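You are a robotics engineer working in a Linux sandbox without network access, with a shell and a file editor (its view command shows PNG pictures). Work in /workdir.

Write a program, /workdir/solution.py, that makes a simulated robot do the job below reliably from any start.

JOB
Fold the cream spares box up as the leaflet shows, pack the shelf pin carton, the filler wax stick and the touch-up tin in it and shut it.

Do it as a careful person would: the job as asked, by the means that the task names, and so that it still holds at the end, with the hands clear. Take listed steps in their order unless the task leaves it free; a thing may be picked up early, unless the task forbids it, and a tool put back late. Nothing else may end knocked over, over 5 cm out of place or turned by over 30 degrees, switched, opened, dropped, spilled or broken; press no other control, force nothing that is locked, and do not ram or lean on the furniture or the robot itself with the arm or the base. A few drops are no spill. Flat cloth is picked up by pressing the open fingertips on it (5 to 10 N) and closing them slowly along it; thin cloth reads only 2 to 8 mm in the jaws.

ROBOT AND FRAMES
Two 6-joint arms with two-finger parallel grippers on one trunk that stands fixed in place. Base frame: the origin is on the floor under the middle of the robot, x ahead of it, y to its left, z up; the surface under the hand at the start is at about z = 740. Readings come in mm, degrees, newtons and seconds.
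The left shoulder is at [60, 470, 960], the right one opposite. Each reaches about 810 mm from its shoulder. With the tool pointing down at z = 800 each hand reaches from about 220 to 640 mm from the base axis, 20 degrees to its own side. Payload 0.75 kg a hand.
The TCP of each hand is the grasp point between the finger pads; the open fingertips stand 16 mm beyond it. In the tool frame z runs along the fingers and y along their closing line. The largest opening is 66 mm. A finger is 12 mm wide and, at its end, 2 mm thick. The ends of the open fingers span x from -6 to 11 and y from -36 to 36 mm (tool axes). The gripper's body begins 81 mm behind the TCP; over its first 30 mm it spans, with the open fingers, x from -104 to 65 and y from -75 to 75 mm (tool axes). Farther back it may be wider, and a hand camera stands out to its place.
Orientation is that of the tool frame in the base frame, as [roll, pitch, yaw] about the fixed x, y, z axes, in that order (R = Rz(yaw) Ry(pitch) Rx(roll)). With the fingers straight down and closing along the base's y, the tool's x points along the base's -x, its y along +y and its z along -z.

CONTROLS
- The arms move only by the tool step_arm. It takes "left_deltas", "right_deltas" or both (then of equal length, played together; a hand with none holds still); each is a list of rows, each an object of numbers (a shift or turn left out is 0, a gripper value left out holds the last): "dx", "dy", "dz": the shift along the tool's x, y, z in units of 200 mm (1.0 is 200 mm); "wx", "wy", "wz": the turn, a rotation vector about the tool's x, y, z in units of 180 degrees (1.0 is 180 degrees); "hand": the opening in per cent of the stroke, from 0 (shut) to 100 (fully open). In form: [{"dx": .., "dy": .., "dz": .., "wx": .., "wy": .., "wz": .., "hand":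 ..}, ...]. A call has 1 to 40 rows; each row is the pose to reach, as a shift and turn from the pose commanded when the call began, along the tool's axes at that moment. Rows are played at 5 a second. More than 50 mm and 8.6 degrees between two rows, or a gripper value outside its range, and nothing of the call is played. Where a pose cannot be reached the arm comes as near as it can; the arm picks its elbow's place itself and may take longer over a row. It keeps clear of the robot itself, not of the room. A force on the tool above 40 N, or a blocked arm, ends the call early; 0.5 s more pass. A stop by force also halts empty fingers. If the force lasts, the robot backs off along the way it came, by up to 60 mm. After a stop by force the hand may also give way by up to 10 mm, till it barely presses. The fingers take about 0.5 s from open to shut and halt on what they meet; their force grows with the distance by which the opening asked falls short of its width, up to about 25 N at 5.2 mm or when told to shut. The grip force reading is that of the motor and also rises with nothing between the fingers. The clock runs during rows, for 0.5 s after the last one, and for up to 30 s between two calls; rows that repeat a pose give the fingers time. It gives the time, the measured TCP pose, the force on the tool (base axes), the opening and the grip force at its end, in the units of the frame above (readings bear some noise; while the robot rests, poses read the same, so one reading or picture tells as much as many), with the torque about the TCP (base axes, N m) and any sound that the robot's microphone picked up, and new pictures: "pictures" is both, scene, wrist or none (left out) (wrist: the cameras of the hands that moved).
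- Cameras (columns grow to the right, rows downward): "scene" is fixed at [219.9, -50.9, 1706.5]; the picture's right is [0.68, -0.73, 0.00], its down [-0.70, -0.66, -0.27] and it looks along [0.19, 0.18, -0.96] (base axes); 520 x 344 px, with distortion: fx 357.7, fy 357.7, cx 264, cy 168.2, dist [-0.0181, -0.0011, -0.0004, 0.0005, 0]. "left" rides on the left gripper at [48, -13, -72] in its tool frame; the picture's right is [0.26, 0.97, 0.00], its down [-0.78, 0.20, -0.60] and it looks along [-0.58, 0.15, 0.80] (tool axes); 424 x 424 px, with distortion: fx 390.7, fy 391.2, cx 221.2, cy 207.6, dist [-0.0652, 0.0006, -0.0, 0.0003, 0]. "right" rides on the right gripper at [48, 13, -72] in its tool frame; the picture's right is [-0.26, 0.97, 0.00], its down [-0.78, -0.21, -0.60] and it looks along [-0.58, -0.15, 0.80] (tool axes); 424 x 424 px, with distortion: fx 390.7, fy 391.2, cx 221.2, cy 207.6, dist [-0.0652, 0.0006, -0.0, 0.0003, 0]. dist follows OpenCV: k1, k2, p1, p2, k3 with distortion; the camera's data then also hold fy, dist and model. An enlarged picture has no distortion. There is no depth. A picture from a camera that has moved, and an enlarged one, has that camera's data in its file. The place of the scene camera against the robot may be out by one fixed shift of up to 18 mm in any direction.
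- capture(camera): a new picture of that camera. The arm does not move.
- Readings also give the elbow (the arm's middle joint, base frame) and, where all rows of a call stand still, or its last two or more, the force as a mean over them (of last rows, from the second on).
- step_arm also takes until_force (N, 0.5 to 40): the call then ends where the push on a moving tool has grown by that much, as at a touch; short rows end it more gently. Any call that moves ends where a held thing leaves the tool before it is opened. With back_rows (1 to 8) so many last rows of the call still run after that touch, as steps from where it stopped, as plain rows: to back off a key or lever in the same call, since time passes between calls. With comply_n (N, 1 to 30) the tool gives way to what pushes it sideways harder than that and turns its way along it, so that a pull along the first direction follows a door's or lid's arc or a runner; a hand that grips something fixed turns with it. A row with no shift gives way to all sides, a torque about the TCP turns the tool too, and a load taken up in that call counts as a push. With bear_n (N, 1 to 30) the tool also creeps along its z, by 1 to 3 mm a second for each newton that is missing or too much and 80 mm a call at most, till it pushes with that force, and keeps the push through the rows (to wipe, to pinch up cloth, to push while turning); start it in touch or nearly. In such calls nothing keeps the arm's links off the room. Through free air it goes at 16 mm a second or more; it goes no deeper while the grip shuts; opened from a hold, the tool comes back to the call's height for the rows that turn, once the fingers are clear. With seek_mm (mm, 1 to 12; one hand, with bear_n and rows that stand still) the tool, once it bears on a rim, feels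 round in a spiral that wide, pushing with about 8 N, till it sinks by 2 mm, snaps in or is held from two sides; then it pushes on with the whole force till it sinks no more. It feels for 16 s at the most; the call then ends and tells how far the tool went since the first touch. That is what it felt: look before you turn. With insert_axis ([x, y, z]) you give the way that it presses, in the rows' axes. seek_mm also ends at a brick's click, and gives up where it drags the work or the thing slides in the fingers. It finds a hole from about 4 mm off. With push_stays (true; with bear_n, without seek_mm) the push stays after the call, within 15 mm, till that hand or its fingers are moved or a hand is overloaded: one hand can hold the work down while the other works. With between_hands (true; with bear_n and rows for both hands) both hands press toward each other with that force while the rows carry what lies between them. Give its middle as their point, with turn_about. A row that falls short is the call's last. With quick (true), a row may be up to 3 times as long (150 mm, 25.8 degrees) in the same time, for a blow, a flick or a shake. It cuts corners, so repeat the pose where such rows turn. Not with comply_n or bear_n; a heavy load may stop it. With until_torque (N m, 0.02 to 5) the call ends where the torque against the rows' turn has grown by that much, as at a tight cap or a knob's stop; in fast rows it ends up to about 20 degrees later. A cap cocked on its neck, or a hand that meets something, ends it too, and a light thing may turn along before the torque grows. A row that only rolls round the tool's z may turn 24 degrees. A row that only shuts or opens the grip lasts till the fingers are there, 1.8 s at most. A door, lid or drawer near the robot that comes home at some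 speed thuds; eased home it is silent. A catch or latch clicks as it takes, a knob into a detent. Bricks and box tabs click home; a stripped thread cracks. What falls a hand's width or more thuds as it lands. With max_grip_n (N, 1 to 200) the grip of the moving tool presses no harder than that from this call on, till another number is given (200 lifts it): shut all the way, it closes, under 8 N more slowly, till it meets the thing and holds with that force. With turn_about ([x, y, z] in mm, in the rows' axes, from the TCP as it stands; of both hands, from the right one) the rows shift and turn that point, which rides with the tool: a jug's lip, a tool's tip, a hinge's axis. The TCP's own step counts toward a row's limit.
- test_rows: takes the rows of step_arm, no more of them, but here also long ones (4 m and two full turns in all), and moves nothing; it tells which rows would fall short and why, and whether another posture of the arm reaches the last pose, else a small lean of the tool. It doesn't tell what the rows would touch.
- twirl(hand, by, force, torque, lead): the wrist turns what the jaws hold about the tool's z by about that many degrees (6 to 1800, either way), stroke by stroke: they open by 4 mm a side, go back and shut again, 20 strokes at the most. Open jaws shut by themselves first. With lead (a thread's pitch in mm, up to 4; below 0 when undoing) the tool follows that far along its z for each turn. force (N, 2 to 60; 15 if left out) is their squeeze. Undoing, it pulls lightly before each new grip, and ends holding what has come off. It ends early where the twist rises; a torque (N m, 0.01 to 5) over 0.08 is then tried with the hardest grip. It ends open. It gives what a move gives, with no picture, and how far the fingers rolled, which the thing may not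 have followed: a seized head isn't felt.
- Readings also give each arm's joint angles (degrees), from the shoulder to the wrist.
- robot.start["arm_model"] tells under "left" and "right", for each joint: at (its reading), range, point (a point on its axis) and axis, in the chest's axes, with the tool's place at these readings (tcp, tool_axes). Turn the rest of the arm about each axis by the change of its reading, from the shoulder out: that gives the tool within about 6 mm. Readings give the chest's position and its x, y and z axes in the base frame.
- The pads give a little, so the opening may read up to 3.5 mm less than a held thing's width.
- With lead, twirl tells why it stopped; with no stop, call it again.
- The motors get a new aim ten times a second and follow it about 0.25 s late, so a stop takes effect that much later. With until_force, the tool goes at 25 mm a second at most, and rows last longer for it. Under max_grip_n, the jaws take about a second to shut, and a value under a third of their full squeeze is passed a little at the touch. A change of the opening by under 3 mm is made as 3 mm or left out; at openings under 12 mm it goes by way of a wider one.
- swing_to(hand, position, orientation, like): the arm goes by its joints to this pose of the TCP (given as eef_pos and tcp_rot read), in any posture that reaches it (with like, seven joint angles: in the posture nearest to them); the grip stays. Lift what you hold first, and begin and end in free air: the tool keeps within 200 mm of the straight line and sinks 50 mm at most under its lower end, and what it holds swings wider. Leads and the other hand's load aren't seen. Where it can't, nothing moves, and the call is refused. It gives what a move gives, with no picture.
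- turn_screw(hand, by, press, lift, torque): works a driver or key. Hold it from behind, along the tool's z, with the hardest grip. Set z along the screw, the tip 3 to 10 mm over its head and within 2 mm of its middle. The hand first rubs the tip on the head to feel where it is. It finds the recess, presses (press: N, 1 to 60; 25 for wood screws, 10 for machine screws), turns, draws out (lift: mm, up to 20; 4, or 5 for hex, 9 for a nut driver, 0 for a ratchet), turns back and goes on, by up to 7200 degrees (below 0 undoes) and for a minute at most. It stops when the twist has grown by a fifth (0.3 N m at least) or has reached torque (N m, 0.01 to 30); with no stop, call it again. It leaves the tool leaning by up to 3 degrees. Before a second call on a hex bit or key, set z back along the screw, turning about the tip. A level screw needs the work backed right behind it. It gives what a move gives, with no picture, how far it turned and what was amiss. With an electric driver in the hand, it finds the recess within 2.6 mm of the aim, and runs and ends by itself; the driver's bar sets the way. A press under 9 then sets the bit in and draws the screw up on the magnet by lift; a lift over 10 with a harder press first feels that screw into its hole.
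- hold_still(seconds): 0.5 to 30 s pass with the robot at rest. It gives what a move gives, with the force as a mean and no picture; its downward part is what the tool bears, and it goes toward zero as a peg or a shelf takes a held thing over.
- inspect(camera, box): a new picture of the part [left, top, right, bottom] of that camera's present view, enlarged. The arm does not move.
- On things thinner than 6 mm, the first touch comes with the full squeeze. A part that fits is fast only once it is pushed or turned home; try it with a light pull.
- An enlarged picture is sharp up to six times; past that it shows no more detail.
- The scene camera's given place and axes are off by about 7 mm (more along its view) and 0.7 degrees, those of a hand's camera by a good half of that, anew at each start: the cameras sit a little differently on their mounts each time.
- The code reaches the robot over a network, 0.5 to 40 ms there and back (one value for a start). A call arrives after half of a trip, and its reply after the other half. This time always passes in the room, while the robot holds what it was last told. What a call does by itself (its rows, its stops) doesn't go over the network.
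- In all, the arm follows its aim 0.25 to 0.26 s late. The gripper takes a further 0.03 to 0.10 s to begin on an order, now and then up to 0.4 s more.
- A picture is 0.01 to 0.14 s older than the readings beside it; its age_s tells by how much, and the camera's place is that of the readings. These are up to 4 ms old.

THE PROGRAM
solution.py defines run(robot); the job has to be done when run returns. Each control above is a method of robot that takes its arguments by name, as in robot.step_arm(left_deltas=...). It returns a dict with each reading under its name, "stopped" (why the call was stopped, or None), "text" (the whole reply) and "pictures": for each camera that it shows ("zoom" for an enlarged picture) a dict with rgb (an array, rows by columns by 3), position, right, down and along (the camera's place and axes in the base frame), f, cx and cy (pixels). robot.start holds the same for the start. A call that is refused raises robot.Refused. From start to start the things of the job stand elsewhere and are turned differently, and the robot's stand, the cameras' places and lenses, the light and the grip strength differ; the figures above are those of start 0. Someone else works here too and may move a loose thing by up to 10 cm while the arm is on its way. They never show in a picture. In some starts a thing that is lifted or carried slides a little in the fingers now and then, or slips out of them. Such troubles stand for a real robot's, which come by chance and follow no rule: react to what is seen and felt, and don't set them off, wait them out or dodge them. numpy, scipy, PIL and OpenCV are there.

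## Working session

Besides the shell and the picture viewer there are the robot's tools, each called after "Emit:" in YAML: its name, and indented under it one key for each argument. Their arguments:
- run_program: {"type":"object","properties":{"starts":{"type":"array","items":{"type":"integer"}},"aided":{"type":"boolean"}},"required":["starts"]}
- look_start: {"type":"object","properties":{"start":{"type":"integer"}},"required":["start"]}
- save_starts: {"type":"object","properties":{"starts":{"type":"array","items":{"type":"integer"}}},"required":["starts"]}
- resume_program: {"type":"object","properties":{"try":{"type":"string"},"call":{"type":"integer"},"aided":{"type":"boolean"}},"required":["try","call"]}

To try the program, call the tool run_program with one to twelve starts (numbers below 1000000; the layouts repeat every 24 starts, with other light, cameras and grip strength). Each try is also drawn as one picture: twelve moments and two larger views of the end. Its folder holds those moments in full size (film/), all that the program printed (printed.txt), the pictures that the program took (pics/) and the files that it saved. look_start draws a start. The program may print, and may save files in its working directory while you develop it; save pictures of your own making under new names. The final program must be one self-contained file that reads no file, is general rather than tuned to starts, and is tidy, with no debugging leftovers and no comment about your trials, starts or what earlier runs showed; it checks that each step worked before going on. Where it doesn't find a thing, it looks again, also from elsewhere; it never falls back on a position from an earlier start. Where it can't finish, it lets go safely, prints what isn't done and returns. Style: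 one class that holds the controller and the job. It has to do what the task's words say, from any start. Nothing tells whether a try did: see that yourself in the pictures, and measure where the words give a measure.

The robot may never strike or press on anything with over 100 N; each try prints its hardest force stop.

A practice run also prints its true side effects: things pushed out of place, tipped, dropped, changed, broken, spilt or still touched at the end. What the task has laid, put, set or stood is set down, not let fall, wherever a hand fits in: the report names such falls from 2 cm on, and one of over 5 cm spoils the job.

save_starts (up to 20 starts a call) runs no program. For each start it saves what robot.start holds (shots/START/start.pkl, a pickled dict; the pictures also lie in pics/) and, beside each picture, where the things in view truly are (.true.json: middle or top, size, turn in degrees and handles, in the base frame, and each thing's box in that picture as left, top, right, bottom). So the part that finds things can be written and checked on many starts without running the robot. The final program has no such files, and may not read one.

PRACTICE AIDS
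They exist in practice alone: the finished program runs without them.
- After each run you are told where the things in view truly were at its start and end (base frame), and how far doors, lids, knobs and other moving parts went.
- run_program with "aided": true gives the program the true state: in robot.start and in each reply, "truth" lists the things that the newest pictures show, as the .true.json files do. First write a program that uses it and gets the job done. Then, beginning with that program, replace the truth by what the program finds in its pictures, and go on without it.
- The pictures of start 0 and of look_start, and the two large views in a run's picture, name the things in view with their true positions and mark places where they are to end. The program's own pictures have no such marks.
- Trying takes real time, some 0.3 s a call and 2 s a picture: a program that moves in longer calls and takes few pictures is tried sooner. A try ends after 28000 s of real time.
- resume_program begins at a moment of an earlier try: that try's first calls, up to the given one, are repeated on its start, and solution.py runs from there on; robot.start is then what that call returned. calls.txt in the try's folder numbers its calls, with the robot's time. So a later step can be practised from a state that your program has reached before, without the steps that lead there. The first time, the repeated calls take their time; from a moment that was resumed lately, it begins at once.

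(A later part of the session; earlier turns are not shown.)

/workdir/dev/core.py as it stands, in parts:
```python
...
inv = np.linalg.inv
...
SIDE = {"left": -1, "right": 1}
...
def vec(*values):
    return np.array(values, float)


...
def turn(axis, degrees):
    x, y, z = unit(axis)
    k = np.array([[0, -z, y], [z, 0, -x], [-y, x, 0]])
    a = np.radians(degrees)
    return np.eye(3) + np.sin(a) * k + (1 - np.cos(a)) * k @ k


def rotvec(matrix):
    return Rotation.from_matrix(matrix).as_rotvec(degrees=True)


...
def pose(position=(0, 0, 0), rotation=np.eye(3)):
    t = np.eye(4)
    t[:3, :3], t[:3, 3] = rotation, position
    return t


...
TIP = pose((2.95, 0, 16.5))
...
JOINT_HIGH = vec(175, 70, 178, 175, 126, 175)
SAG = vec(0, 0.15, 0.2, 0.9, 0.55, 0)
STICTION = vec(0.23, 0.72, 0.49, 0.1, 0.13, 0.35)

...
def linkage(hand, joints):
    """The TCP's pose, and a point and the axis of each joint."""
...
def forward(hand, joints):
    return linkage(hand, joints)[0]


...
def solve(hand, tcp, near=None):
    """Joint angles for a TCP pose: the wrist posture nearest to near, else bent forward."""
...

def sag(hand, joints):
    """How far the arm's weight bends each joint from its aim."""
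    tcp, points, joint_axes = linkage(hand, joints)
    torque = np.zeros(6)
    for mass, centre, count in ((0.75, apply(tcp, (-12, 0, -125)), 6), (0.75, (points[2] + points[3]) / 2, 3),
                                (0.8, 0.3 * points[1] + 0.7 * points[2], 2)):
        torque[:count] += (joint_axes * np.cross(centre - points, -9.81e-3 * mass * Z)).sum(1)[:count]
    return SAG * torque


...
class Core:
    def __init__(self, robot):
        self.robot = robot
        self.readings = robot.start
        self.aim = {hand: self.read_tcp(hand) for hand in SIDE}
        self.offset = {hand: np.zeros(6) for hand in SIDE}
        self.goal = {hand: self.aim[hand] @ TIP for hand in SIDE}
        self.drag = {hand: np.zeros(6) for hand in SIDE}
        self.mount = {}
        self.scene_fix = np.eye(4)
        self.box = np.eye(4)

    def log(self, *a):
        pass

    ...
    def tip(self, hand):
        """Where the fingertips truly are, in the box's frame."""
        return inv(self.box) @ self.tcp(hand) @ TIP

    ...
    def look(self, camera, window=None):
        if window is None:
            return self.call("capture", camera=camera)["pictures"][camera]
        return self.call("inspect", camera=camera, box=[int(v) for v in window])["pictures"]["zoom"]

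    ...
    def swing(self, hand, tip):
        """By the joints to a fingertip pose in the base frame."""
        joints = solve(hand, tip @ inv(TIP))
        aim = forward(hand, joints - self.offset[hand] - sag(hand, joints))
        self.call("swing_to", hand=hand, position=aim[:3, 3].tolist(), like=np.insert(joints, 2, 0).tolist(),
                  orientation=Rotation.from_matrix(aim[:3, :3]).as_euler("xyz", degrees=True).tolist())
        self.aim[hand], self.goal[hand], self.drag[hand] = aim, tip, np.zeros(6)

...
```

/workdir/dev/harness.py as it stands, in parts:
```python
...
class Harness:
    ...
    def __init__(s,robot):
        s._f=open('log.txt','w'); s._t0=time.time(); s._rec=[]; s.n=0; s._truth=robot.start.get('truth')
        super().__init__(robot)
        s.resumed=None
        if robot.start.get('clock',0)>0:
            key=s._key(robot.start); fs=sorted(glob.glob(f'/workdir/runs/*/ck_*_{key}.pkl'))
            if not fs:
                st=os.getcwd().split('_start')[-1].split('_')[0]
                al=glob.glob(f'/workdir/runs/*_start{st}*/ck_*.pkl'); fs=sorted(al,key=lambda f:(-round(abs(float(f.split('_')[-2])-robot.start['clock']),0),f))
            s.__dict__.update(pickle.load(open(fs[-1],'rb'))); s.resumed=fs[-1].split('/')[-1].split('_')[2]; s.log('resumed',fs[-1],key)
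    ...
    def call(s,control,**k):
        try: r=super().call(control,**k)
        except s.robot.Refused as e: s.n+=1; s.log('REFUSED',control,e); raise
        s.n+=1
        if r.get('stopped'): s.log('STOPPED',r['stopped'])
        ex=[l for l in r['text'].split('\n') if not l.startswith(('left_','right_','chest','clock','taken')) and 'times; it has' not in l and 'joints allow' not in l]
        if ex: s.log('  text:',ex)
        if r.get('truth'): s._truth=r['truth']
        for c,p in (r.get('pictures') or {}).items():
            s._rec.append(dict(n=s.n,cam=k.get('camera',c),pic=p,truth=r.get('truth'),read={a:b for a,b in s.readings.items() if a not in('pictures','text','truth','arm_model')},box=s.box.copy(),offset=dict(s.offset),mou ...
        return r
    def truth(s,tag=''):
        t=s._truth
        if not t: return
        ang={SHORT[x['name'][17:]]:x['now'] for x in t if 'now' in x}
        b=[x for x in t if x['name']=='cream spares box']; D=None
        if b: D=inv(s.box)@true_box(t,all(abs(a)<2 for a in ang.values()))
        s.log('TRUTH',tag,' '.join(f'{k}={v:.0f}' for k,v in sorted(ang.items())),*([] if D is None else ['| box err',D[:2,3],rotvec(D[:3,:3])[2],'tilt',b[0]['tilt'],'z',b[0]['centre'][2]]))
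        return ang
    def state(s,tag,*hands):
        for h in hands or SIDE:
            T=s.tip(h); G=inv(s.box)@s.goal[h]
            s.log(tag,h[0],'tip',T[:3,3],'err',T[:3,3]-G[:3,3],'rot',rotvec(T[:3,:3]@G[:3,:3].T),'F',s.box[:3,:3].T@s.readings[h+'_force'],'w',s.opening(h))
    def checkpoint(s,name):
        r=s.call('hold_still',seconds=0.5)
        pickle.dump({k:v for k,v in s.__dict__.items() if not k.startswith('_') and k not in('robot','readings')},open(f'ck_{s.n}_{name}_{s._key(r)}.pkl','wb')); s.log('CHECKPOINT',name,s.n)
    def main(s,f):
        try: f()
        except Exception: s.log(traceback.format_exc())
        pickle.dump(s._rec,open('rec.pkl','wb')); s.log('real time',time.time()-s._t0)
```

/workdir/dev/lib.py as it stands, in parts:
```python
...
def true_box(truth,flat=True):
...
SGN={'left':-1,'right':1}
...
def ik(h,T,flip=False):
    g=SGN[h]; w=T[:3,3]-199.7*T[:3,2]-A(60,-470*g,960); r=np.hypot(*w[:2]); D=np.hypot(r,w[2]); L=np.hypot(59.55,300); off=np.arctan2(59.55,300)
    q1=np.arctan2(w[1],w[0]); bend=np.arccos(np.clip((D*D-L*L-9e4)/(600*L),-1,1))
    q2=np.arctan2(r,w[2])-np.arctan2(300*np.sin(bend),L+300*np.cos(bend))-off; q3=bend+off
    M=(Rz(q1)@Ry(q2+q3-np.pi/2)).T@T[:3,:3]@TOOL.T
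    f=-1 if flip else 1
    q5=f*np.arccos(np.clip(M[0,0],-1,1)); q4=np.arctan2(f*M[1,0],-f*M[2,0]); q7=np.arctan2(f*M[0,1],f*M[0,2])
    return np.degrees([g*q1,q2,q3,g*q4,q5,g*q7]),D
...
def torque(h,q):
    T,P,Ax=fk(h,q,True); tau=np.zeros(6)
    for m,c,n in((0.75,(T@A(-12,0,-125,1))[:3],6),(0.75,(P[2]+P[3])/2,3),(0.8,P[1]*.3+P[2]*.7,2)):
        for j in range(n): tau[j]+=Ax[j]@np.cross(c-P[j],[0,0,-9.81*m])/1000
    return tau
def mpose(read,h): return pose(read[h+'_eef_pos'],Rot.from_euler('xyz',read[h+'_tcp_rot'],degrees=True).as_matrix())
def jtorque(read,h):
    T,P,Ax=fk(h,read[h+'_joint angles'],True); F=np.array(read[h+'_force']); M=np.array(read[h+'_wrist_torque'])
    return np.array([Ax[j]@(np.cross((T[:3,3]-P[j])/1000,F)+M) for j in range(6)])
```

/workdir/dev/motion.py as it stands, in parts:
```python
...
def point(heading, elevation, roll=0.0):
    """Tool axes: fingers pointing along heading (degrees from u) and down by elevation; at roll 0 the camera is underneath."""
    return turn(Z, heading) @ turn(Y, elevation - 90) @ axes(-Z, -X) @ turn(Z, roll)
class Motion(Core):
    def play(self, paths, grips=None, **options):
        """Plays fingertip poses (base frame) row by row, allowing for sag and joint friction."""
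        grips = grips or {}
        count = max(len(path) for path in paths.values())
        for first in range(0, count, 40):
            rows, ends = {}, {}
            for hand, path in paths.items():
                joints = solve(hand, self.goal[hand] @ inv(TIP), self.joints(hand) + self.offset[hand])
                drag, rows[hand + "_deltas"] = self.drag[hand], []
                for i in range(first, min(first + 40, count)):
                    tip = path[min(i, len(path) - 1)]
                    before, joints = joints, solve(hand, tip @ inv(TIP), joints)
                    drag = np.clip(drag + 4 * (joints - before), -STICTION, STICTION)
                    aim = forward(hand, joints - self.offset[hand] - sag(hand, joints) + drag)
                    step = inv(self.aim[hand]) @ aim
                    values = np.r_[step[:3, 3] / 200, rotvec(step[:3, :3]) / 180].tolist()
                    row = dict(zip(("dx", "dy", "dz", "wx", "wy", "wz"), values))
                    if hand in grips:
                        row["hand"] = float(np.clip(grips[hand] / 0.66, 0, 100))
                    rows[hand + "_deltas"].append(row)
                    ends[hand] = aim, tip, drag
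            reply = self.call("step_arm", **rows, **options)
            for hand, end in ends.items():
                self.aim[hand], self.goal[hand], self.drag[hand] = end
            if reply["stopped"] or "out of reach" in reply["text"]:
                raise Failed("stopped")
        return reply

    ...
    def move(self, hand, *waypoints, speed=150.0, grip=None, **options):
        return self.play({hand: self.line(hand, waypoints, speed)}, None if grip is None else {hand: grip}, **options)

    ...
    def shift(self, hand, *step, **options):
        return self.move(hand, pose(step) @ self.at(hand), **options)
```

Emit:
run_program:
  starts: [5]
  aided: true

```text
start 5: the program ran to its end; ended at 63 s after 62 calls; force stops 1, the hardest at 47 N; side effects: sp box is still touched; picture: runs/007_start5/film.png
truly, at the start (base frame, mm): cream spares box middle [311.0, 3.0, 741.0], turned -81.0 degrees; shelf pin carton middle [371.0, 315.0, 749.0], turned -5.0 degrees; cream spares box inside top [315.0, 3.0, 743.0], turned -81.0 degrees; filler wax stick middle [212.0, 380.0, 748.0], turned 9.0 degrees; touch-up tin middle [351.0, -403.0, 750.0], turned -131.0 degrees; cream spares box front wall middle [228.0, -10.0, 741.0], turned to 0.0 degrees (shut 90.0, open 0.0); cream spares box right front ear middle [246.0, -122.0, 741.0], turned to -0.0 degrees (shut 90.0, open 0.0); cream spares box right outer wall middle [330.0, -120.0, 741.0], turned to -0.0 degrees (shut 90.0, open 0.0); cream spares box right wall top middle [335.0, -153.0, 741.0], turned to 0.0 degrees (shut 90.0, open 0.0); cream spares box back wall middle [395.0, 15.0, 741.0], turned to -0.0 degrees (shut 90.0, open 0.0); cream spares box right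 back ear middle [410.0, -97.0, 741.0], turned to 0.0 degrees (shut 90.0, open 0.0); cream spares box left wall top middle [287.0, 159.0, 741.0], turned to 0.0 degrees (shut 90.0, open 0.0); cream spares box left inner wall middle [282.0, 192.0, 741.0], turned to 0.0 degrees (shut 90.0, open 0.0); cream spares box left outer wall middle [292.0, 125.0, 741.0], turned to -0.0 degrees (shut 90.0, open 0.0); cream spares box right inner wall middle [340.0, -186.0, 741.0], turned to 0.0 degrees (shut 90.0, open 0.0); cream spares box left front ear middle [212.0, 102.0, 741.0], turned to -0.0 degrees (shut 90.0, open 0.0)
truly, at the end (base frame, mm): cream spares box middle [316.0, 10.0, 741.0], turned -81.0 degrees; shelf pin carton middle [371.0, 315.0, 749.0], turned -5.0 degrees; cream spares box inside top [320.0, 11.0, 743.0], turned -81.0 degrees; filler wax stick middle [212.0, 380.0, 748.0], turned 9.0 degrees; cream spares box left inner wall middle [288.0, 199.0, 742.0], turned to 0.0 degrees (shut 90.0, open 0.0); cream spares box left wall top middle [293.0, 166.0, 742.0], turned to 0.0 degrees (shut 90.0, open 0.0); cream spares box right outer wall middle [334.0, -112.0, 742.0], turned to 0.0 degrees (shut 90.0, open 0.0); cream spares box front wall middle [233.0, -2.0, 742.0], turned to 0.0 degrees (shut 90.0, open 0.0); cream spares box back wall middle [400.0, 23.0, 742.0], turned to 0.0 degrees (shut 90.0, open 0.0); cream spares box right front ear middle [251.0, -114.0, 742.0], turned to 0.0 degrees (shut 90.0, open 0.0); cream spares box left outer wall middle [298.0, 133.0, 742.0], turned to 0.0 degrees (shut 90.0, open 0.0); cream spares box right back ear middle [415.0, -90.0, 742.0], turned to 0.0 degrees (shut 90.0, open 0.0); cream spares box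 right wall top middle [339.0, -146.0, 742.0], turned to -0.0 degrees (shut 90.0, open 0.0); cream spares box left front ear middle [217.0, 110.0, 742.0], turned to 0.0 degrees (shut 90.0, open 0.0); cream spares box left back ear middle [381.0, 135.0, 742.0], turned to 0.0 degrees (shut 90.0, open 0.0); cream spares box right inner wall middle [344.0, -179.0, 742.0], turned to -0.0 degrees (shut 90.0, open 0.0)
truly, parts that move: cream spares box front wall turns from 90 (shut) to 0 (open) degrees: 0 at the start, 0 to 0 on the way, 0 at the end; cream spares box right front ear turns from 90 (shut) to 0 (open) degrees: -0 at the start, -0 to -0 on the way, 0 at the end; cream spares box right outer wall turns from 90 (shut) to 0 (open) degrees: -0 at the start, -0 to -0 on the way, 0 at the end; cream spares box right wall top turns from 90 (shut) to 0 (open) degrees: 0 at the start, 0 to 0 on the way, -0 at the end; cream spares box back wall turns from 90 (shut) to 0 (open) degrees: -0 at the start, -0 to -0 on the way, 0 at the end; cream spares box right back ear turns from 90 (shut) to 0 (open) degrees: 0 at the start, 0 to 0 on the way, 0 at the end; cream spares box left wall top turns from 90 (shut) to 0 (open) degrees: 0 at the start, 0 to 0 on the way, 0 at the end; cream spares box left inner wall turns from 90 (shut) to 0 (open) degrees: 0 at the start, 0 to 0 on the way, 0 at the end
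```

```bash
cd /workdir; cat $(ls -d runs/* | tail -1)/log.txt | cut -c1-200
```

```text
[3 4s] blank 100.44 [324.   0. 740.] [  0.   0. -81.]
[16 18s] left [69.2 38.  59.3 -4.6 91.9 64. ] 222 1.0
[16 18s] left [ 62.2  14.1 119.8   6.5  23.8  48.8] 178 1.0
[16 18s] left [ 60.3  30.6  63.    2.  105.9   5.5] 303 1.0
[16 18s] left [ 71.8  13.6 124.2 -46.1  40.2  34.3] 258 1.0
[16 18s] left [ 27.1  31.8  78.3  19.3  92.1 -68.4] 342 1.0
[16 18s] left [ 40.5  32.   76.8   0.3  72.1 -93.9] 273 0.98
[29 32s] right [69.6 41.2 53.5 -4.4 94.6 64.5] 228 1.0
[29 32s] right [ 62.7  14.8 118.5   5.4  24.1  50.2] 187 1.0
[29 32s] right [ 59.4  34.1  56.8   1.7 108.4   5. ] 330 0.99
[29 32s] right [ 70.4  16.5 119.4 -44.8  40.5  31.3] 251 1.0
[29 32s] right [ 27.   34.9  72.8  19.5  94.2 -67.7] 326 1.0
[29 32s] right [ 41.1  35.3  69.    0.5  75.7 -93.8] 277 1.0
[29 32s] cal 27.92 [ -0.9  -0.2   0.6   0.2   0.9  -0.5  -3.   -0.9  -1.4   0.5   0.   -0.5   0.7   0.1  -0.3  -0.2  -1.5  -1.6   5.1   1.3  -5.4   0.2  -0.2   0.2  -8.1 -11.2   0.3  -0.1] [np.int64(4
[29 32s] cal 27.56 [ -0.9  -0.2   0.6   0.2   0.9  -0.5  -2.9  -0.9  -1.4   0.5   0.   -0.5   0.7   0.1  -0.3  -0.2  -1.5  -1.6   5.1   1.3  -5.4   0.2  -0.2   0.2  -8.1 -11.1   0.3  -0.1] [np.int64(4
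[30 32s] TRUTH  LBE=0 LFE=-0 LI=0 LO=-0 LT=0 LW=0 RBE=0 RFE=-0 RI=0 RO=-0 RT=0 | box err [ 3.4 -1.3] -0.71 tilt 0 z 741.0
[31 34s] CHECKPOINT cal 31
[32 36s] swing r tip [41.5 -1.2 43.6] err [ 1.5 -1.2  3.6] rot [ 0.2  0.  -0.1] F [ 5.5 -3.5  3.1] w 66.0
[33 37s] 20 r tip [40.9 -2.3 18.1] err [ 0.9 -2.3 -1.9] rot [-0.4 -0.  -0.1] F [-0.9 -0.2  2.6] w 0.0
[34 38s] (10, 0, 0) r tip [49.9  0.3 19.6] err [-0.1  0.3 -0.4] rot [ 0.1  0.  -0.1] F [-5.   3.9 -2.3] w 0.0
[35 39s] (3, 0, 0) r tip [53.  -0.2 19.3] err [ 0.  -0.2 -0.7] rot [ 0.1  0.  -0.1] F [-6.4  3.8 -3.6] w 0.0
[36 40s] (1, 0, 0) r tip [53.  -0.2 19.3] err [-1.  -0.2 -0.7] rot [ 0.1  0.  -0.1] F [-6.2  3.1 -3.9] w 0.0
[37 41s] (-1, 0, 0) r tip [53.1 -0.1 19.8] err [ 0.1 -0.1 -0.2] rot [-0.1 -0.1 -0.1] F [ 1.8 -1.2 -2.7] w 0.0
[38 41s] (-3, 0, 0) r tip [49.6  0.3 19.6] err [-0.4  0.3 -0.4] rot [ 0.1 -0.  -0.2] F [ 5.1 -4.2  2. ] w 0.0
[39 42s] (-10, 0, 0) r tip [39.6  0.3 20.2] err [-0.4  0.3  0.2] rot [ 0.  -0.1  0. ] F [ 5.6 -4.4  2.1] w 0.0
[40 43s] (0, 10, 0) r tip [39.6 10.3 19.1] err [-0.4  0.3 -0.9] rot [ 0.1 -0.1  0.2] F [ 5.7 -4.8  2.7] w 0.0
[41 44s] (0, -3, 0) r tip [41.5  5.4 15.4] err [ 1.5 -1.6 -4.6] rot [-0.2 -0.4 -0.3] F [-5.8  4.1 -4. ] w 0.0
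[42 45s] (0, -7, 0) r tip [40.7 -0.2 19.5] err [ 0.7 -0.2 -0.5] rot [-0.1  0.  -0.2] F [-5.   4.2 -3.1] w 0.0
[43 46s] (0, 0, 5) r tip [42.2 -1.8 21.8] err [ 2.2 -1.8 -3.2] rot [-0.3 -0.4 -0.4] F [-2.1  2.6 -3.9] w 0.0
[44 46s] (0, 0, -3) r tip [40.9 -1.1 21.4] err [ 0.9 -1.1 -0.6] rot [-0.2 -0.  -0.1] F [ 0.7 -0.9  2.3] w 0.0
[45 48s] (0, 0, -12) r tip [41.6 -2.1  8.7] err [ 1.6 -2.1 -1.3] rot [-0.4 -0.2  0. ] F [ 1.1 -0.7  2.4] w 0.0
[46 48s] down r tip [41.3 -2.1  6.2] err [ 1.3 -2.1 -1.8] rot [-0.3 -0.2  0. ] F [1.2 0.1 2.8] w 0.0
[47 49s] down r tip [41.9 -2.4  4.5] err [ 1.9 -2.4 -1.5] rot [-0.5 -0.3  0. ] F [ 3.9 -3.9  5. ] w 0.0
[48 50s] down r tip [41.7 -2.1  4.4] err [ 1.7 -2.1  0.4] rot [-0.4 -0.2  0. ] F [ 6.5 -4.3  7.8] w 0.0
[49 50s] down r tip [40.5 -1.   4.2] err [ 0.5 -1.   2.2] rot [-0.3 -0.1  0. ] F [ 6.3 -4.6  9.7] w 0.0
[50 51s] down r tip [38.8  0.1  4.4] err [-1.2  0.1  4.4] rot [0.1 0.4 0. ] F [ 4.  -3.6  9.5] w 0.0
[51 52s] down r tip [38.6  0.5  4.3] err [-1.4  0.5  6.3] rot [ 0.2  0.5 -0.1] F [ 8.1 -6.4 17. ] w 0.0
[52 53s] down r tip [37.8  0.9  4.2] err [-2.2  0.9  8.2] rot [0.3 0.5 0. ] F [ 8.4 -6.9 15.8] w 0.0
[53 53s] down r tip [35.5  3.   4.4] err [-4.5  3.  10.4] rot [0.8 1.  0. ] F [ 7.7 -6.8 18.1] w 0.0
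[54 54s] down r tip [35.4  3.3  4.4] err [-4.6  3.3 12.4] rot [0.9 1.  0. ] F [ 9.3 -6.9 18. ] w 0.0
[54 54s] TRUTH  BW=0 FW=0 LBE=0 LFE=0 LID=-0 LO=0 RBE=0 RFE=0 RI=-0 RO=0 RT=-0 | box err [-3.   4.4] -0.85 tilt 0 z 741.0
[55 55s] CHECKPOINT held 55
[56 58s] swing l tip [-233.2    4.1   43.5] err [1.8 4.1 3.5] rot [ 0.2 -0.6  0.5] F [-0.6  1.6  3.4] w 66.0
[57 59s] 6 l tip [-229.7    0.9    4.8] err [ 0.3  0.9 -1.2] rot [-0.1  0.1  0.1] F [-1.5 -0.9  4. ] w 0.0
[58 60s] down l tip [-229.6    1.2    3.6] err [ 0.4  1.2 -0.4] rot [0.2 0.  0. ] F [-3.3 -1.   6.7] w 0.0
[59 61s] down l tip [-229.5    1.2    3.5] err [0.5 1.2 1.5] rot [ 0.3 -0.2 -0.1] F [-10.5  -1.9  18.5] w 0.0
[60 62s] down l tip [-229.5    1.4    3.5] err [0.5 1.4 3.5] rot [ 0.4 -0.5 -0.2] F [-15.6  -5.5  26.8] w 0.0
[61 62s] down l tip [-229.4    1.5    3.4] err [0.6 1.5 5.4] rot [ 0.5 -0.8 -0.1] F [-19.3  -6.8  33.6] w 0.0
[62 63s] STOPPED stopped in row 1 (left hand): the force on the tool passed its limit at 47 N (the readings are from after the stop); the commanded pose is now the measured one
[62 63s]   text: ['stops so far: 1, the hardest at 47 N', 'stopped in row 1 (left hand): the force on the tool passed its limit at 47 N (the readings are from after the stop); the commanded pose is no
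[62 63s] Traceback (most recent call last):
  File "/workdir/dev/harness.py", line 49, in main
    try: f()
         ~^^
  File "solution.py", line 20, in go
    s.shift(h,0,0,-2,speed=30); s.state('down',h)
    ~~~~~~~^^^^^^^^^^^^^^^^^^^
  File "/workdir/dev/motion.py", line 52, in shift
    return self.move(hand, pose(step) @ self.at(hand), **options)
           ~~~~~~~~~^^^^^^^^^^^^^^^^^^^^^^^^^^^^^^^^^^^^^^^^^^^^^
  File "/workdir/dev/motion.py", line 46, in move
    return self.play({hand: self.line(hand, waypoints, speed)}, None if grip is None else {hand: grip}, **options)
           ~~~~~~~~~^^^^^^^^^^^^^^^^^^^^^^^^^^^^^^^^^^^^^^^^^^^^^^^^^^^^^^^^^^^^^^^^^^^^^^^^^^^^^^^^^^^^^^^^^^^^^^
  File "/workdir/dev/motion.py", line 31, in play
    raise Failed("stopped")
core.Failed: stopped

[62 63s] real time 92.09
```

```bash
cd /workdir; cat > solution.py <<'E'
import sys; sys.path.insert(0,'/workdir/dev')
from harness import *
from motion import *
class J(Harness,Motion):
    def raw(s,qs,n=1):
        rows={}
        for h,q in qs.items():
            aim=forward(h,q); step=inv(s.aim[h])@aim; s.aim[h]=aim
            rows[h+'_deltas']=[dict(zip(("dx", "dy", "dz", "wx", "wy", "wz"),np.r_[step[:3, 3] / 200, rotvec(step[:3, :3]) / 180].tolist()))]*n
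        r=s.call('step_arm',**rows); s.data.append((s.tag,{h:q.copy() for h,q in qs.items()},{a:b for a,b in r.items() if a not in('pictures','text','truth')})); return r
    def go(s):
        s.data=[]
        s.swing('right',s.box@pose((40,0,60),point(135,70,0))); s.swing('left',s.box@pose((-235,0,60),point(0,50,0)))
        q={h:solve(h,s.aim[h]) for h in SIDE}
        for j in range(6):
            s.tag=j
            for d in [1]*5+[-1]*10+[1]*5:
                for h in q: q[h][j]+=d*.3
                s.raw(q)
        s.tag='creep'
        for h in q: q[h]+=vec(-5,-8,5,10,10,20)
        s.raw({h:q[h]-vec(-5,-8,5,10,10,20)*.8 for h in q}); s.raw({h:q[h]-vec(-5,-8,5,10,10,20)*.6 for h in q}); s.raw({h:q[h]-vec(-5,-8,5,10,10,20)*.4 for h in q}); s.raw({h:q[h]-vec(-5,-8,5,10,10,20)*.2 for h in q})
        for i in range(5): s.raw(q)
        pickle.dump(s.data,open('data.pkl','wb'))
def run(robot):
    j=J(robot); j.main(j.go)
E
tail -n +28 runs/007*/calls.txt | head -6; ls runs/007*/
```

```text
28 29.8 s capture
29 31.8 s swing_to
30 33.4 s inspect
31 34.4 s hold_still
32 36.2 s swing_to
33 37.4 s step_arm
calls.txt
ck_31_cal_34.4_336.pkl
ck_55_held_55.1_336.pkl
film
film.png
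log.txt
pics
printed.txt
rec.pkl
solution.py
```

Emit:
resume_program:
  try: "007_start5"
  call: 31

```text
start 5: the program ran to its end; ended at 137 s after 131 calls; force stops 0; side effects: none; picture: runs/008_start5/film.png
truly, at the start (base frame, mm): cream spares box middle [311.0, 3.0, 741.0], turned -81.0 degrees; shelf pin carton middle [371.0, 315.0, 749.0], turned -5.0 degrees; cream spares box inside top [315.0, 3.0, 743.0], turned -81.0 degrees; filler wax stick middle [212.0, 380.0, 748.0], turned 9.0 degrees; touch-up tin middle [351.0, -403.0, 750.0], turned -131.0 degrees; cream spares box front wall middle [228.0, -10.0, 741.0], turned to 0.0 degrees (shut 90.0, open 0.0); cream spares box right front ear middle [246.0, -122.0, 741.0], turned to -0.0 degrees (shut 90.0, open 0.0); cream spares box right outer wall middle [330.0, -120.0, 741.0], turned to -0.0 degrees (shut 90.0, open 0.0); cream spares box right wall top middle [335.0, -153.0, 741.0], turned to 0.0 degrees (shut 90.0, open 0.0); cream spares box back wall middle [395.0, 15.0, 741.0], turned to -0.0 degrees (shut 90.0, open 0.0); cream spares box right back ear middle [410.0, -97.0, 741.0], turned to 0.0 degrees (shut 90.0, open 0.0); cream spares box left wall top middle [287.0, 159.0, 741.0], turned to 0.0 degrees (shut 90.0, open 0.0); cream spares box left inner wall middle [282.0, 192.0, 741.0], turned to 0.0 degrees (shut 90.0, open 0.0); cream spares box left outer wall middle [292.0, 125.0, 741.0], turned to -0.0 degrees (shut 90.0, open 0.0); cream spares box right inner wall middle [340.0, -186.0, 741.0], turned to 0.0 degrees (shut 90.0, open 0.0); cream spares box left front ear middle [212.0, 102.0, 741.0], turned to -0.0 degrees (shut 90.0, open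 0.0)
truly, at the end (base frame, mm): cream spares box middle [311.0, 3.0, 741.0], turned -81.0 degrees; shelf pin carton middle [371.0, 315.0, 749.0], turned -5.0 degrees; cream spares box inside top [315.0, 3.0, 743.0], turned -81.0 degrees; filler wax stick middle [212.0, 380.0, 748.0], turned 9.0 degrees; touch-up tin middle [351.0, -403.0, 750.0], turned -131.0 degrees; cream spares box right outer wall middle [330.0, -120.0, 741.0], turned to -0.0 degrees (shut 90.0, open 0.0); cream spares box right front ear middle [246.0, -122.0, 741.0], turned to -0.0 degrees (shut 90.0, open 0.0); cream spares box right wall top middle [335.0, -153.0, 741.0], turned to 0.0 degrees (shut 90.0, open 0.0); cream spares box left inner wall middle [282.0, 192.0, 741.0], turned to 0.0 degrees (shut 90.0, open 0.0); cream spares box right back ear middle [410.0, -97.0, 741.0], turned to 0.0 degrees (shut 90.0, open 0.0); cream spares box right inner wall middle [340.0, -186.0, 741.0], turned to 0.0 degrees (shut 90.0, open 0.0); cream spares box left wall top middle [287.0, 159.0, 741.0], turned to 0.0 degrees (shut 90.0, open 0.0); cream spares box front wall middle [228.0, -10.0, 741.0], turned to 0.0 degrees (shut 90.0, open 0.0); cream spares box left outer wall middle [292.0, 125.0, 741.0], turned to -0.0 degrees (shut 90.0, open 0.0); cream spares box back wall middle [395.0, 15.0, 741.0], turned to -0.0 degrees (shut 90.0, open 0.0); cream spares box left back ear middle [376.0, 128.0, 741.0], turned to 0.0 degrees (shut 90.0, open 0.0)
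truly, parts that move: cream spares box front wall turns from 90 (shut) to 0 (open) degrees: 0 at the start, 0 to 0 on the way, 0 at the end; cream spares box right front ear turns from 90 (shut) to 0 (open) degrees: -0 at the start, -0 to -0 on the way, -0 at the end; cream spares box right outer wall turns from 90 (shut) to 0 (open) degrees: -0 at the start, -0 to -0 on the way, -0 at the end; cream spares box right wall top turns from 90 (shut) to 0 (open) degrees: 0 at the start, 0 to 0 on the way, 0 at the end; cream spares box back wall turns from 90 (shut) to 0 (open) degrees: -0 at the start, -0 to -0 on the way, -0 at the end; cream spares box right back ear turns from 90 (shut) to 0 (open) degrees: 0 at the start, 0 to 0 on the way, 0 at the end; cream spares box left wall top turns from 90 (shut) to 0 (open) degrees: 0 at the start, 0 to 0 on the way, 0 at the end; cream spares box left inner wall turns from 90 (shut) to 0 (open) degrees: 0 at the start, 0 to 0 on the way, 0 at the end
```

```bash
cd /workdir; D=$(ls -d runs/* | tail -1); echo $D; cat $D/log.txt | cut -c1-200; cat > tmp/t.py <<'E'
import sys; sys.path.insert(0,'/workdir/dev')
from lib import *
np.set_printoptions(precision=2,suppress=True,linewidth=220)
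d=pickle.load(open(sys.argv[1]+'/data.pkl','rb'))
for h in SGN:
  for j in range(6):
    e=[x for x in d if x[0]==j]
    print(h[0],j,'dq ',' '.join(f"{(ik(h,mpose(x[2],h))[0]-x[1][h])[j]*100:.0f}" for x in e),'| tau',' '.join(f"{jtorque(x[2],h)[j]*(10 if j<3 else 100):.0f}" for x in e),'| g',torque(h,e[0][1][h])[j].round(2))
  for x in d[-6:]: print(ik(h,mpose(x[2],h))[0]-x[1][h],jtorque(x[2],h))
E
python3 tmp/t.py $D
```

```text
runs/008_start5
[31 34s] resumed /workdir/runs/007_start5/ck_31_cal_34.4_336.pkl 34.4_336
[162 137s] real time 95.62
l 0 dq  -44 -50 -23 -44 -34 -11 20 16 31 41 63 26 32 8 11 -17 -46 -6 -16 -47 | tau -5 -1 -3 -1 -1 0 1 -0 3 4 7 7 2 6 7 -2 -2 -3 -0 -4 | g 0.0
l 1 dq  20 40 13 -1 1 26 54 92 105 102 116 109 91 88 95 65 38 18 26 32 | tau -2 -10 1 -9 -3 2 1 0 11 7 11 7 9 6 8 -5 -6 1 -3 -7 | g 3.64
l 2 dq  -4 -23 -11 -11 11 37 41 55 67 38 60 34 66 51 50 21 -1 19 -3 -0 | tau -5 -3 -9 -13 -9 6 11 13 9 16 11 13 8 7 4 -7 -7 -11 -3 -10 | g 1.51
l 3 dq  -7 -36 -73 -27 -2 28 -16 14 24 38 26 20 -9 32 -29 -49 -31 -23 -71 -7 | tau 8 -8 -8 22 14 16 -2 -1 10 11 10 7 15 16 -5 -15 9 9 -7 11 | g -0.13
l 4 dq  -64 -41 -73 -19 -26 -11 5 5 -6 21 0 12 8 -13 14 -16 -33 -41 3 -22 | tau -37 -3 -15 15 -12 -9 18 3 20 45 15 28 19 14 -0 40 2 -1 14 12 | g -0.34
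l 5 dq  -28 -22 -20 4 -50 -12 21 50 -67 -35 -12 32 4 25 -62 -81 -94 -40 -9 -42 | tau 0 -2 -2 -6 -13 3 -1 6 3 6 14 -2 0 4 7 -9 -3 -6 -12 -11 | g -0.0
[ 0.25  1.17 -0.22 -0.69 -0.29 -0.13] [-0.39  0.78 -0.85  0.16 -0.65 -0.1 ]
[ 0.14  1.32 -0.05 -0.36  0.02 -0.65] [-0.3   0.82 -0.59  0.1  -0.66 -0.11]
[ 0.16  1.28 -0.01 -0.19  0.09 -0.53] [ 0.06  0.83 -0.64  0.05 -0.49 -0.11]
[ 0.16  1.28 -0.01 -0.19  0.09 -0.53] [-0.11  0.7  -0.51  0.05 -0.51 -0.11]
[ 0.16  1.28 -0.01 -0.19  0.09 -0.53] [-0.31  0.87 -0.71  0.13 -0.68 -0.1 ]
[ 0.16  1.28 -0.01 -0.19  0.09 -0.53] [-0.24  0.81 -0.38  0.04 -0.67 -0.11]
r 0 dq  -19 -12 -28 -28 -18 14 23 24 14 37 27 21 36 19 24 -5 -19 -22 -22 -15 | tau -4 -0 -0 -4 -2 -2 3 -1 4 -2 5 0 -1 7 2 -0 -6 -4 -0 -8 | g 0.0
r 1 dq  38 47 37 39 27 70 102 133 164 190 187 193 202 189 200 169 133 106 77 48 | tau -10 1 -1 1 -6 6 -1 1 9 8 13 17 20 17 12 5 14 7 -5 -7 | g 6.9
r 2 dq  21 12 -0 -11 23 49 75 91 82 74 83 76 87 90 112 77 54 20 1 12 | tau -0 -13 -3 -14 -8 13 18 15 21 7 20 22 13 23 10 14 1 -13 -7 -13 | g 2.9
r 3 dq  -43 -10 35 -2 45 -45 -14 14 2 35 22 49 -8 22 -15 32 -24 -8 -31 -4 | tau -11 -6 8 1 13 -9 -7 8 -1 7 4 16 -11 -5 2 5 -17 -13 -17 5 | g 0.02
r 4 dq  35 7 -20 -5 1 35 -5 27 12 -2 25 34 48 9 38 7 25 -5 27 -5 | tau 24 33 -33 40 8 59 -49 53 -9 -16 38 9 61 -0 51 35 45 -1 30 -7 | g 0.27
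r 5 dq  -28 -58 1 -29 5 35 55 85 -19 33 49 45 43 28 25 -5 -35 3 -7 30 | tau -0 -6 0 -0 -6 -2 2 5 6 -3 2 5 2 3 2 2 -1 -5 -8 -5 | g 0.0
[ 0.38  1.89 -0.14 -0.43  0.1  -0.11] [-0.12  0.02 -2.3  -0.08 -1.49 -0.07]
[ 0.34  1.73  0.16 -0.39 -0.36  0.03] [ 0.49  0.34 -1.59  0.07 -1.11 -0.11]
[ 0.34  1.72  0.18 -0.34 -0.29  0.11] [ 0.11  0.18 -2.25 -0.04 -1.5  -0.13]
[ 0.34  1.72  0.18 -0.34 -0.29  0.11] [ 0.04 -0.01 -2.07 -0.05 -1.33 -0.13]
[ 0.34  1.72  0.18 -0.34 -0.29  0.11] [ 0.    0.31 -1.93  0.01 -1.32 -0.07]
[ 0.34  1.72  0.18 -0.34 -0.29  0.11] [-0.08  0.41 -2.09 -0.06 -1.49 -0.07]
```

```bash
cd /workdir; python3 - <<'E'
import re
s=open('dev/harness.py').read()
s=s.replace("        if r.get('truth'): s._truth=r['truth']\n","        if r.get('truth'): s._truth=r['truth']\n")
s=s.replace("    def truth(s,tag=''):","""    def play(s,*a,**k):
        r=super().play(*a,**k); s._moves.append(dict(n=s.n,aim=dict(s.aim),goal=dict(s.goal),drag=dict(s.drag),offset=dict(s.offset),tag=getattr(s,'tag',None),read={a:b for a,b in s.readings.items() if a not in('pictures','text','truth','arm_model')})); return r
    def truth(s,tag=''):""")
s=s.replace("s._rec=[];","s._rec=[]; s._moves=[];").replace("pickle.dump(s._rec,open('rec.pkl','wb'));","pickle.dump(s._rec,open('rec.pkl','wb')); pickle.dump(s._moves,open('moves.pkl','wb'));")
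s=s.replace("        if b: D=inv(s.box)@true_box(t,all(abs(a)<2 for a in ang.values()))","""        if b:
            TB=true_box(t,all(abs(a)<2 for a in ang.values()))
            if not hasattr(s,'gauge'): s.gauge=s.box@inv(TB)
            D=inv(s.box)@s.gauge@TB; s.true_box=s.gauge@TB""")
open('dev/harness.py','w').write(s)
s=open('dev/core.py').read()
s=s.replace("SAG = vec(0, 0.15, 0.2, 0.9, 0.55, 0)\nSTICTION = vec(0.23, 0.72, 0.49, 0.1, 0.13, 0.35)","SAG = vec(0, 0.16, 0.18, 0.9, 0.55, 0)\nSTICTION = vec(0.24, 0.1, 0.16, 0.12, 0.14, 0.33)\nLOAD_STICTION = vec(0, 0.095, 0.085, 0, 0, 0)\nSOFTNESS = vec(0.8, 0.3, 0.27, 0.8, 0.8, 5.5)")
s=s.replace('''def sag(hand, joints):
    """How far the arm's weight bends each joint from its aim."""''','''def weight_torque(hand, joints):
    """The torque that the arm's own weight puts on each joint."""''').replace("return SAG * torque","return torque").replace("- sag(hand, joints)","- SAG * weight_torque(hand, joints)")
s=s.replace("        self.mount = {}\n","        self.push = {hand: np.zeros(3) for hand in SIDE}\n        self.mount = {}\n")
open('dev/core.py','w').write(s)
s=open('dev/motion.py').read()
s=s.replace('''                    drag = np.clip(drag + 4 * (joints - before), -STICTION, STICTION)
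                    aim = forward(hand, joints - self.offset[hand] - sag(hand, joints) + drag)
''','''                    weight = weight_torque(hand, joints)
                    stiction = STICTION + LOAD_STICTION * abs(weight)
                    drag = np.clip(drag + 4 * (joints - before), -stiction, stiction)
                    _, points, joint_axes = linkage(hand, joints)
                    load = (joint_axes * np.cross(tip[:3, 3] - points, self.push[hand] / 1000)).sum(1)
                    aim = forward(hand, joints - self.offset[hand] - SAG * weight + drag + SOFTNESS * load)
''')
open('dev/motion.py','w').write(s)
E
cat > solution.py <<'E'
import sys; sys.path.insert(0,'/workdir/dev')
from harness import *
from motion import *
class J(Harness,Motion):
    def go(s):
        s.look('scene'); s.truth()
        for k,P in enumerate(({'right':pose((150,150,0),point(135,70,0)),'left':pose((-240,0,0),point(0,50,0))},{'right':pose((250,0,0),point(135,90,0)),'left':pose((-160,130,0),point(20,80,0))})):
            for h in P:
                s.swing(h,s.box@pose((0,0,40))@P[h]); s.move(h,pose((0,0,5.1*abs(P[h][2,0])))@P[h],grip=0,speed=40); s.state('touch',h)
            s.tag=k
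            for F in [(0,0,-4),(0,0,-8),(0,0,-12),(0,0,-16),(5,0,-16),(-5,0,-16),(0,5,-16),(0,-5,-16),(0,0,-16),(0,0,-8),(0,0,0)]:
                for h in P: s.push[h]=s.box[:3,:3]@F
                s.play({h:[s.goal[h]]*3 for h in P}); s.state(F)
            s.tag=None
            for h in P: s.shift(h,0,0,60)
def run(robot):
    j=J(robot); j.main(j.go)
E
```

```text
(no output)
```

Emit:
resume_program:
  try: "007_start5"
  call: 31

```text
start 5: the program ran to its end; ended at 78 s after 35 calls; force stops 0; side effects: none; picture: runs/009_start5/film.png
truly, at the start (base frame, mm): cream spares box middle [311.0, 3.0, 741.0], turned -81.0 degrees; shelf pin carton middle [371.0, 315.0, 749.0], turned -5.0 degrees; cream spares box inside top [315.0, 3.0, 743.0], turned -81.0 degrees; filler wax stick middle [212.0, 380.0, 748.0], turned 9.0 degrees; touch-up tin middle [351.0, -403.0, 750.0], turned -131.0 degrees; cream spares box front wall middle [228.0, -10.0, 741.0], turned to 0.0 degrees (shut 90.0, open 0.0); cream spares box right front ear middle [246.0, -122.0, 741.0], turned to -0.0 degrees (shut 90.0, open 0.0); cream spares box right outer wall middle [330.0, -120.0, 741.0], turned to -0.0 degrees (shut 90.0, open 0.0); cream spares box right wall top middle [335.0, -153.0, 741.0], turned to 0.0 degrees (shut 90.0, open 0.0); cream spares box back wall middle [395.0, 15.0, 741.0], turned to -0.0 degrees (shut 90.0, open 0.0); cream spares box right back ear middle [410.0, -97.0, 741.0], turned to 0.0 degrees (shut 90.0, open 0.0); cream spares box left wall top middle [287.0, 159.0, 741.0], turned to 0.0 degrees (shut 90.0, open 0.0); cream spares box left inner wall middle [282.0, 192.0, 741.0], turned to 0.0 degrees (shut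 90.0, open 0.0); cream spares box left outer wall middle [292.0, 125.0, 741.0], turned to -0.0 degrees (shut 90.0, open 0.0); cream spares box right inner wall middle [340.0, -186.0, 741.0], turned to 0.0 degrees (shut 90.0, open 0.0); cream spares box left front ear middle [212.0, 102.0, 741.0], turned to -0.0 degrees (shut 90.0, open 0.0)
truly, at the end (base frame, mm): cream spares box middle [311.0, 3.0, 741.0], turned -81.0 degrees; shelf pin carton middle [371.0, 315.0, 749.0], turned -5.0 degrees; cream spares box inside top [315.0, 3.0, 743.0], turned -81.0 degrees; filler wax stick middle [212.0, 380.0, 748.0], turned 9.0 degrees; touch-up tin middle [351.0, -403.0, 750.0], turned -131.0 degrees; cream spares box right inner wall middle [340.0, -186.0, 741.0], turned to 0.0 degrees (shut 90.0, open 0.0); cream spares box left lid wing middle [461.0, 131.0, 741.0], turned to 0.0 degrees (shut 90.0, open 0.0); cream spares box left back ear middle [376.0, 128.0, 741.0], turned to 0.0 degrees (shut 90.0, open 0.0); cream spares box right wall top middle [335.0, -153.0, 741.0], turned to 0.0 degrees (shut 90.0, open 0.0); cream spares box right outer wall middle [330.0, -120.0, 741.0], turned to -0.0 degrees (shut 90.0, open 0.0); cream spares box left wall top middle [287.0, 159.0, 741.0], turned to 0.0 degrees (shut 90.0, open 0.0); cream spares box left inner wall middle [282.0, 192.0, 741.0], turned to 0.0 degrees (shut 90.0, open 0.0); cream spares box left outer wall middle [292.0, 125.0, 741.0], turned to -0.0 degrees (shut 90.0, open 0.0); cream spares box right back ear middle [410.0, -97.0, 741.0], turned to 0.0 degrees (shut 90.0, open 0.0); cream spares box right front ear middle [246.0, -122.0, 741.0], turned to -0.0 degrees (shut 90.0, open 0.0);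 cream spares box lid middle [477.0, 28.0, 741.0], turned to -0.0 degrees (shut 90.0, open 0.0)
truly, parts that move: cream spares box front wall turns from 90 (shut) to 0 (open) degrees: 0 at the start, 0 to 0 on the way, 0 at the end; cream spares box right front ear turns from 90 (shut) to 0 (open) degrees: -0 at the start, -0 to -0 on the way, -0 at the end; cream spares box right outer wall turns from 90 (shut) to 0 (open) degrees: -0 at the start, -0 to -0 on the way, -0 at the end; cream spares box right wall top turns from 90 (shut) to 0 (open) degrees: 0 at the start, 0 to 0 on the way, 0 at the end; cream spares box back wall turns from 90 (shut) to 0 (open) degrees: -0 at the start, -0 to -0 on the way, -0 at the end; cream spares box right back ear turns from 90 (shut) to 0 (open) degrees: 0 at the start, 0 to 0 on the way, 0 at the end; cream spares box left wall top turns from 90 (shut) to 0 (open) degrees: 0 at the start, 0 to 0 on the way, 0 at the end; cream spares box left inner wall turns from 90 (shut) to 0 (open) degrees: 0 at the start, 0 to 0 on the way, 0 at the end
```

```bash
cd /workdir; D=$(ls -d runs/* | tail -1); echo $D; grep " r tip" $D/log.txt | cut -c1-200; tail -3 $D/log.txt; cat > tmp/t.py <<'E'
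import sys; sys.path.insert(0,'/workdir/dev')
from lib import *
np.set_printoptions(precision=2,suppress=True,linewidth=220)
d=pickle.load(open(sys.argv[1]+'/moves.pkl','rb'))
for h in SGN:
  for k in (0,1):
    e=[x for x in d if x['tag']==k]
    D=np.array([ik(h,mpose(x['read'],h))[0]-ik(h,x['aim'][h])[0] for x in e]); T=np.array([jtorque(x['read'],h) for x in e])
    print(h,k,np.array([np.polyfit(T[:,j],D[:,j],1)[0] for j in range(6)]),D.std(0)/T.std(0),np.array([np.corrcoef(T[:,j],D[:,j])[0,1] for j in range(6)]))
E
python3 tmp/t.py $D
```

```text
runs/009_start5
[34 38s] touch r tip [152.1 148.9   2. ] err [ 2.1 -1.1  0.3] rot [-0.4 -0.2  0.2] F [ 4.9 -9.7  8.1] w 0.0
[37 43s] (0, 0, -4) r tip [152.2 149.1   2. ] err [ 2.2 -0.9  0.3] rot [-0.3 -0.3  0.2] F [ 3.  -4.  12.1] w 0.0
[38 44s] (0, 0, -8) r tip [152.3 149.2   1.9] err [ 2.3 -0.8  0.2] rot [-0.3 -0.2 -0. ] F [ 4.9 -7.4 19.2] w 0.0
[39 46s] (0, 0, -12) r tip [152.4 149.4   1.9] err [ 2.4 -0.6  0.2] rot [-0.4 -0.   0.2] F [ 2.9 -5.1 26.1] w 0.0
[40 47s] (0, 0, -16) r tip [152.3 149.4   1.9] err [ 2.3 -0.6  0.2] rot [-0.4 -0.   0.2] F [ 4.7 -6.4 28.6] w 0.0
[41 48s] (5, 0, -16) r tip [152.2 149.4   2. ] err [ 2.2 -0.6  0.3] rot [-0.4 -0.   0.2] F [-1.9 -6.7 27.2] w 0.0
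[42 49s] (-5, 0, -16) r tip [152.3 149.4   1.9] err [ 2.3 -0.6  0.1] rot [-0.2 -0.2  0.1] F [10.4 -7.9 30.9] w 0.0
[43 50s] (0, 5, -16) r tip [151.9 149.5   1.9] err [ 1.9 -0.5  0.2] rot [-0.5 -0.2  0.1] F [  7.  -15.1  29. ] w 0.0
[44 51s] (0, -5, -16) r tip [152.4 149.4   1.8] err [ 2.4 -0.6  0.1] rot [-0.5 -0.4  0.1] F [ 5.3 -3.8 34.1] w 0.0
[45 52s] (0, 0, -16) r tip [152.2 149.4   1.9] err [ 2.2 -0.6  0.2] rot [-0.5 -0.3  0.1] F [ 5.3 -8.  27.7] w 0.0
[46 54s] (0, 0, -8) r tip [152.1 149.3   1.9] err [ 2.1 -0.7  0.2] rot [-0.5 -0.2  0.1] F [ 4.4 -5.8 19.2] w 0.0
[47 55s] (0, 0, 0) r tip [151.9 149.1   1.9] err [ 1.9 -0.9  0.2] rot [-0.5 -0.2  0.1] F [ 4.6 -7.  12.7] w 0.0
[51 60s] touch r tip [251.4   0.9  -0.2] err [ 1.4  0.9 -0.2] rot [ 0.1 -0.  -0.1] F [ 1.5 -0.1  3.3] w 0.0
[54 65s] (0, 0, -4) r tip [251.4   1.1  -0.3] err [ 1.4  1.1 -0.3] rot [ 0.2 -0.1 -0.1] F [0.4 1.3 8.3] w 0.0
[55 66s] (0, 0, -8) r tip [251.5   1.2  -0.2] err [ 1.5  1.2 -0.2] rot [ 0.3 -0.  -0.1] F [ 1.   0.1 17.1] w 0.0
[56 67s] (0, 0, -12) r tip [251.5   1.2  -0.3] err [ 1.5  1.2 -0.3] rot [ 0.2 -0.1 -0.1] F [ 1.8 -0.5 19.2] w 0.0
[57 68s] (0, 0, -16) r tip [251.5   1.3  -0.2] err [ 1.5  1.3 -0.2] rot [ 0.2 -0.1 -0.1] F [ 0.6 -0.9 22. ] w 0.0
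[58 69s] (5, 0, -16) r tip [251.6   1.4  -0.3] err [ 1.6  1.4 -0.3] rot [ 0.2 -0.1 -0.1] F [-5.2  1.4 23. ] w 0.0
[59 70s] (-5, 0, -16) r tip [251.6   1.3  -0.1] err [ 1.6  1.3 -0.1] rot [ 0.2  0.1 -0.1] F [ 7.6  0.2 25.4] w 0.0
[60 72s] (0, 5, -16) r tip [251.4   1.4  -0.3] err [ 1.4  1.4 -0.3] rot [ 0.2  0.1 -0. ] F [-0.  -3.2 22.4] w 0.0
[61 73s] (0, -5, -16) r tip [251.8   1.2  -0.2] err [ 1.8  1.2 -0.2] rot [ 0.1 -0.  -0. ] F [-0.2  7.5 27.4] w 0.0
[62 74s] (0, 0, -16) r tip [251.6   1.4  -0.3] err [ 1.6  1.4 -0.3] rot [ 0.1 -0.1 -0. ] F [ 2.8 -0.9 22.1] w 0.0
[63 75s] (0, 0, -8) r tip [251.5   1.2  -0.3] err [ 1.5  1.2 -0.3] rot [ 0.1 -0.1 -0. ] F [-0.8  0.9 16.5] w 0.0
[64 76s] (0, 0, 0) r tip [251.4   1.1  -0.3] err [ 1.4  1.1 -0.3] rot [-0.1  0.1 -0. ] F [-0.3  1.2  8.2] w 0.0
[64 76s] (0, 0, 0) l tip [-161.   130.1    0.4] err [-1.   0.1 -0.5] rot [-0.1  0.2 -0.1] F [-1.7  0.3  7. ] w 0.0
[64 76s] (0, 0, 0) r tip [251.4   1.1  -0.3] err [ 1.4  1.1 -0.3] rot [-0.1  0.1 -0. ] F [-0.3  1.2  8.2] w 0.0
[66 78s] real time 48.36
left 0 [ 0.64  0.21  0.21  1.12  0.68 -0.39] [0.67 0.22 0.24 1.46 0.69 3.86] [ 0.96  0.97  0.87  0.77  0.99 -0.1 ]
left 1 [ 0.63  0.24  0.22  0.6   0.52 -0.81] [0.68 0.25 0.24 0.87 0.55 5.2 ] [ 0.93  0.96  0.94  0.69  0.94 -0.16]
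right 0 [ 0.7   0.24  0.23  1.07  0.7  -0.79] [0.72 0.25 0.26 1.25 0.75 4.79] [ 0.97  0.95  0.89  0.86  0.93 -0.16]
right 1 [0.64 0.27 0.21 0.55 0.55 2.42] [0.67 0.28 0.23 0.67 0.64 4.76] [0.96 0.94 0.9  0.82 0.87 0.51]
```

```bash
cd /workdir; sed -i 's/^SOFTNESS = .*/SOFTNESS = vec(0.67, 0.235, 0.225, 0.8, 0.62, 4.0)/' dev/core.py
python3 - <<'E'
import sys; sys.path.insert(0,'/workdir/dev')
from motion import *
np.set_printoptions(precision=0,suppress=True)
B=pose((315,3,740),turn(Z,-81))
for r in (90,-90,0,180): print(r,solve('left',B@pose((-225,0,0),point(0,50,r))@inv(TIP)),point(0,50,r)[:,:2].T.round(1).tolist())
E
cat > solution.py <<'E'
import sys; sys.path.insert(0,'/workdir/dev')
from harness import *
from motion import *
class J(Harness,Motion):
    def go(s):
        s.look('scene'); s.truth()
        h='right'; R=point(135,70,0)
        s.swing(h,s.box@pose((40,0,30),R))
        s.move(h,pose((40,0,5),R),grip=0,speed=40); s.push[h]=-10*Z; s.shift(h,0,0,0); s.state('hold',h)
        h='left'; R=point(0,50,-90)
        s.swing(h,s.box@pose((-235,0,40),R)); s.state('swing',h)
        s.move(h,pose((-228,0,1),R),grip=0,speed=40); s.state('down',h)
        s.checkpoint('held')
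        for i in range(6):
            s.shift(h,2,0,0,speed=30); s.state('in',h)
        s.look(h); s.truth()
        for i in range(4):
            s.shift(h,0.3,0,5,speed=15); s.state('up',h); s.look(h); s.truth()
def run(robot):
    j=J(robot); j.main(j.go)
E
cat > dev/l.sh <<'E'
#!/bin/bash
D=$(ls -d /workdir/runs/* | tail -1); echo $D; cut -c1-${1:-220} $D/log.txt
E
chmod +x dev/l.sh
```

```text
90 [ 29.  26. 147. 120.  36. 100.] [[-0.0, 1.0, -0.0], [0.8, 0.0, 0.6]]
-90 [ 28.  26. 146. 118.  36. -79.] [[-0.0, -1.0, -0.0], [-0.8, 0.0, -0.6]]
0 [  29.   26.  146.  119.   35. -169.] [[-0.8, 0.0, -0.6], [0.0, 1.0, 0.0]]
180 [ 28.  27. 146. 120.  36.   9.] [[0.8, 0.0, 0.6], [0.0, -1.0, 0.0]]
```

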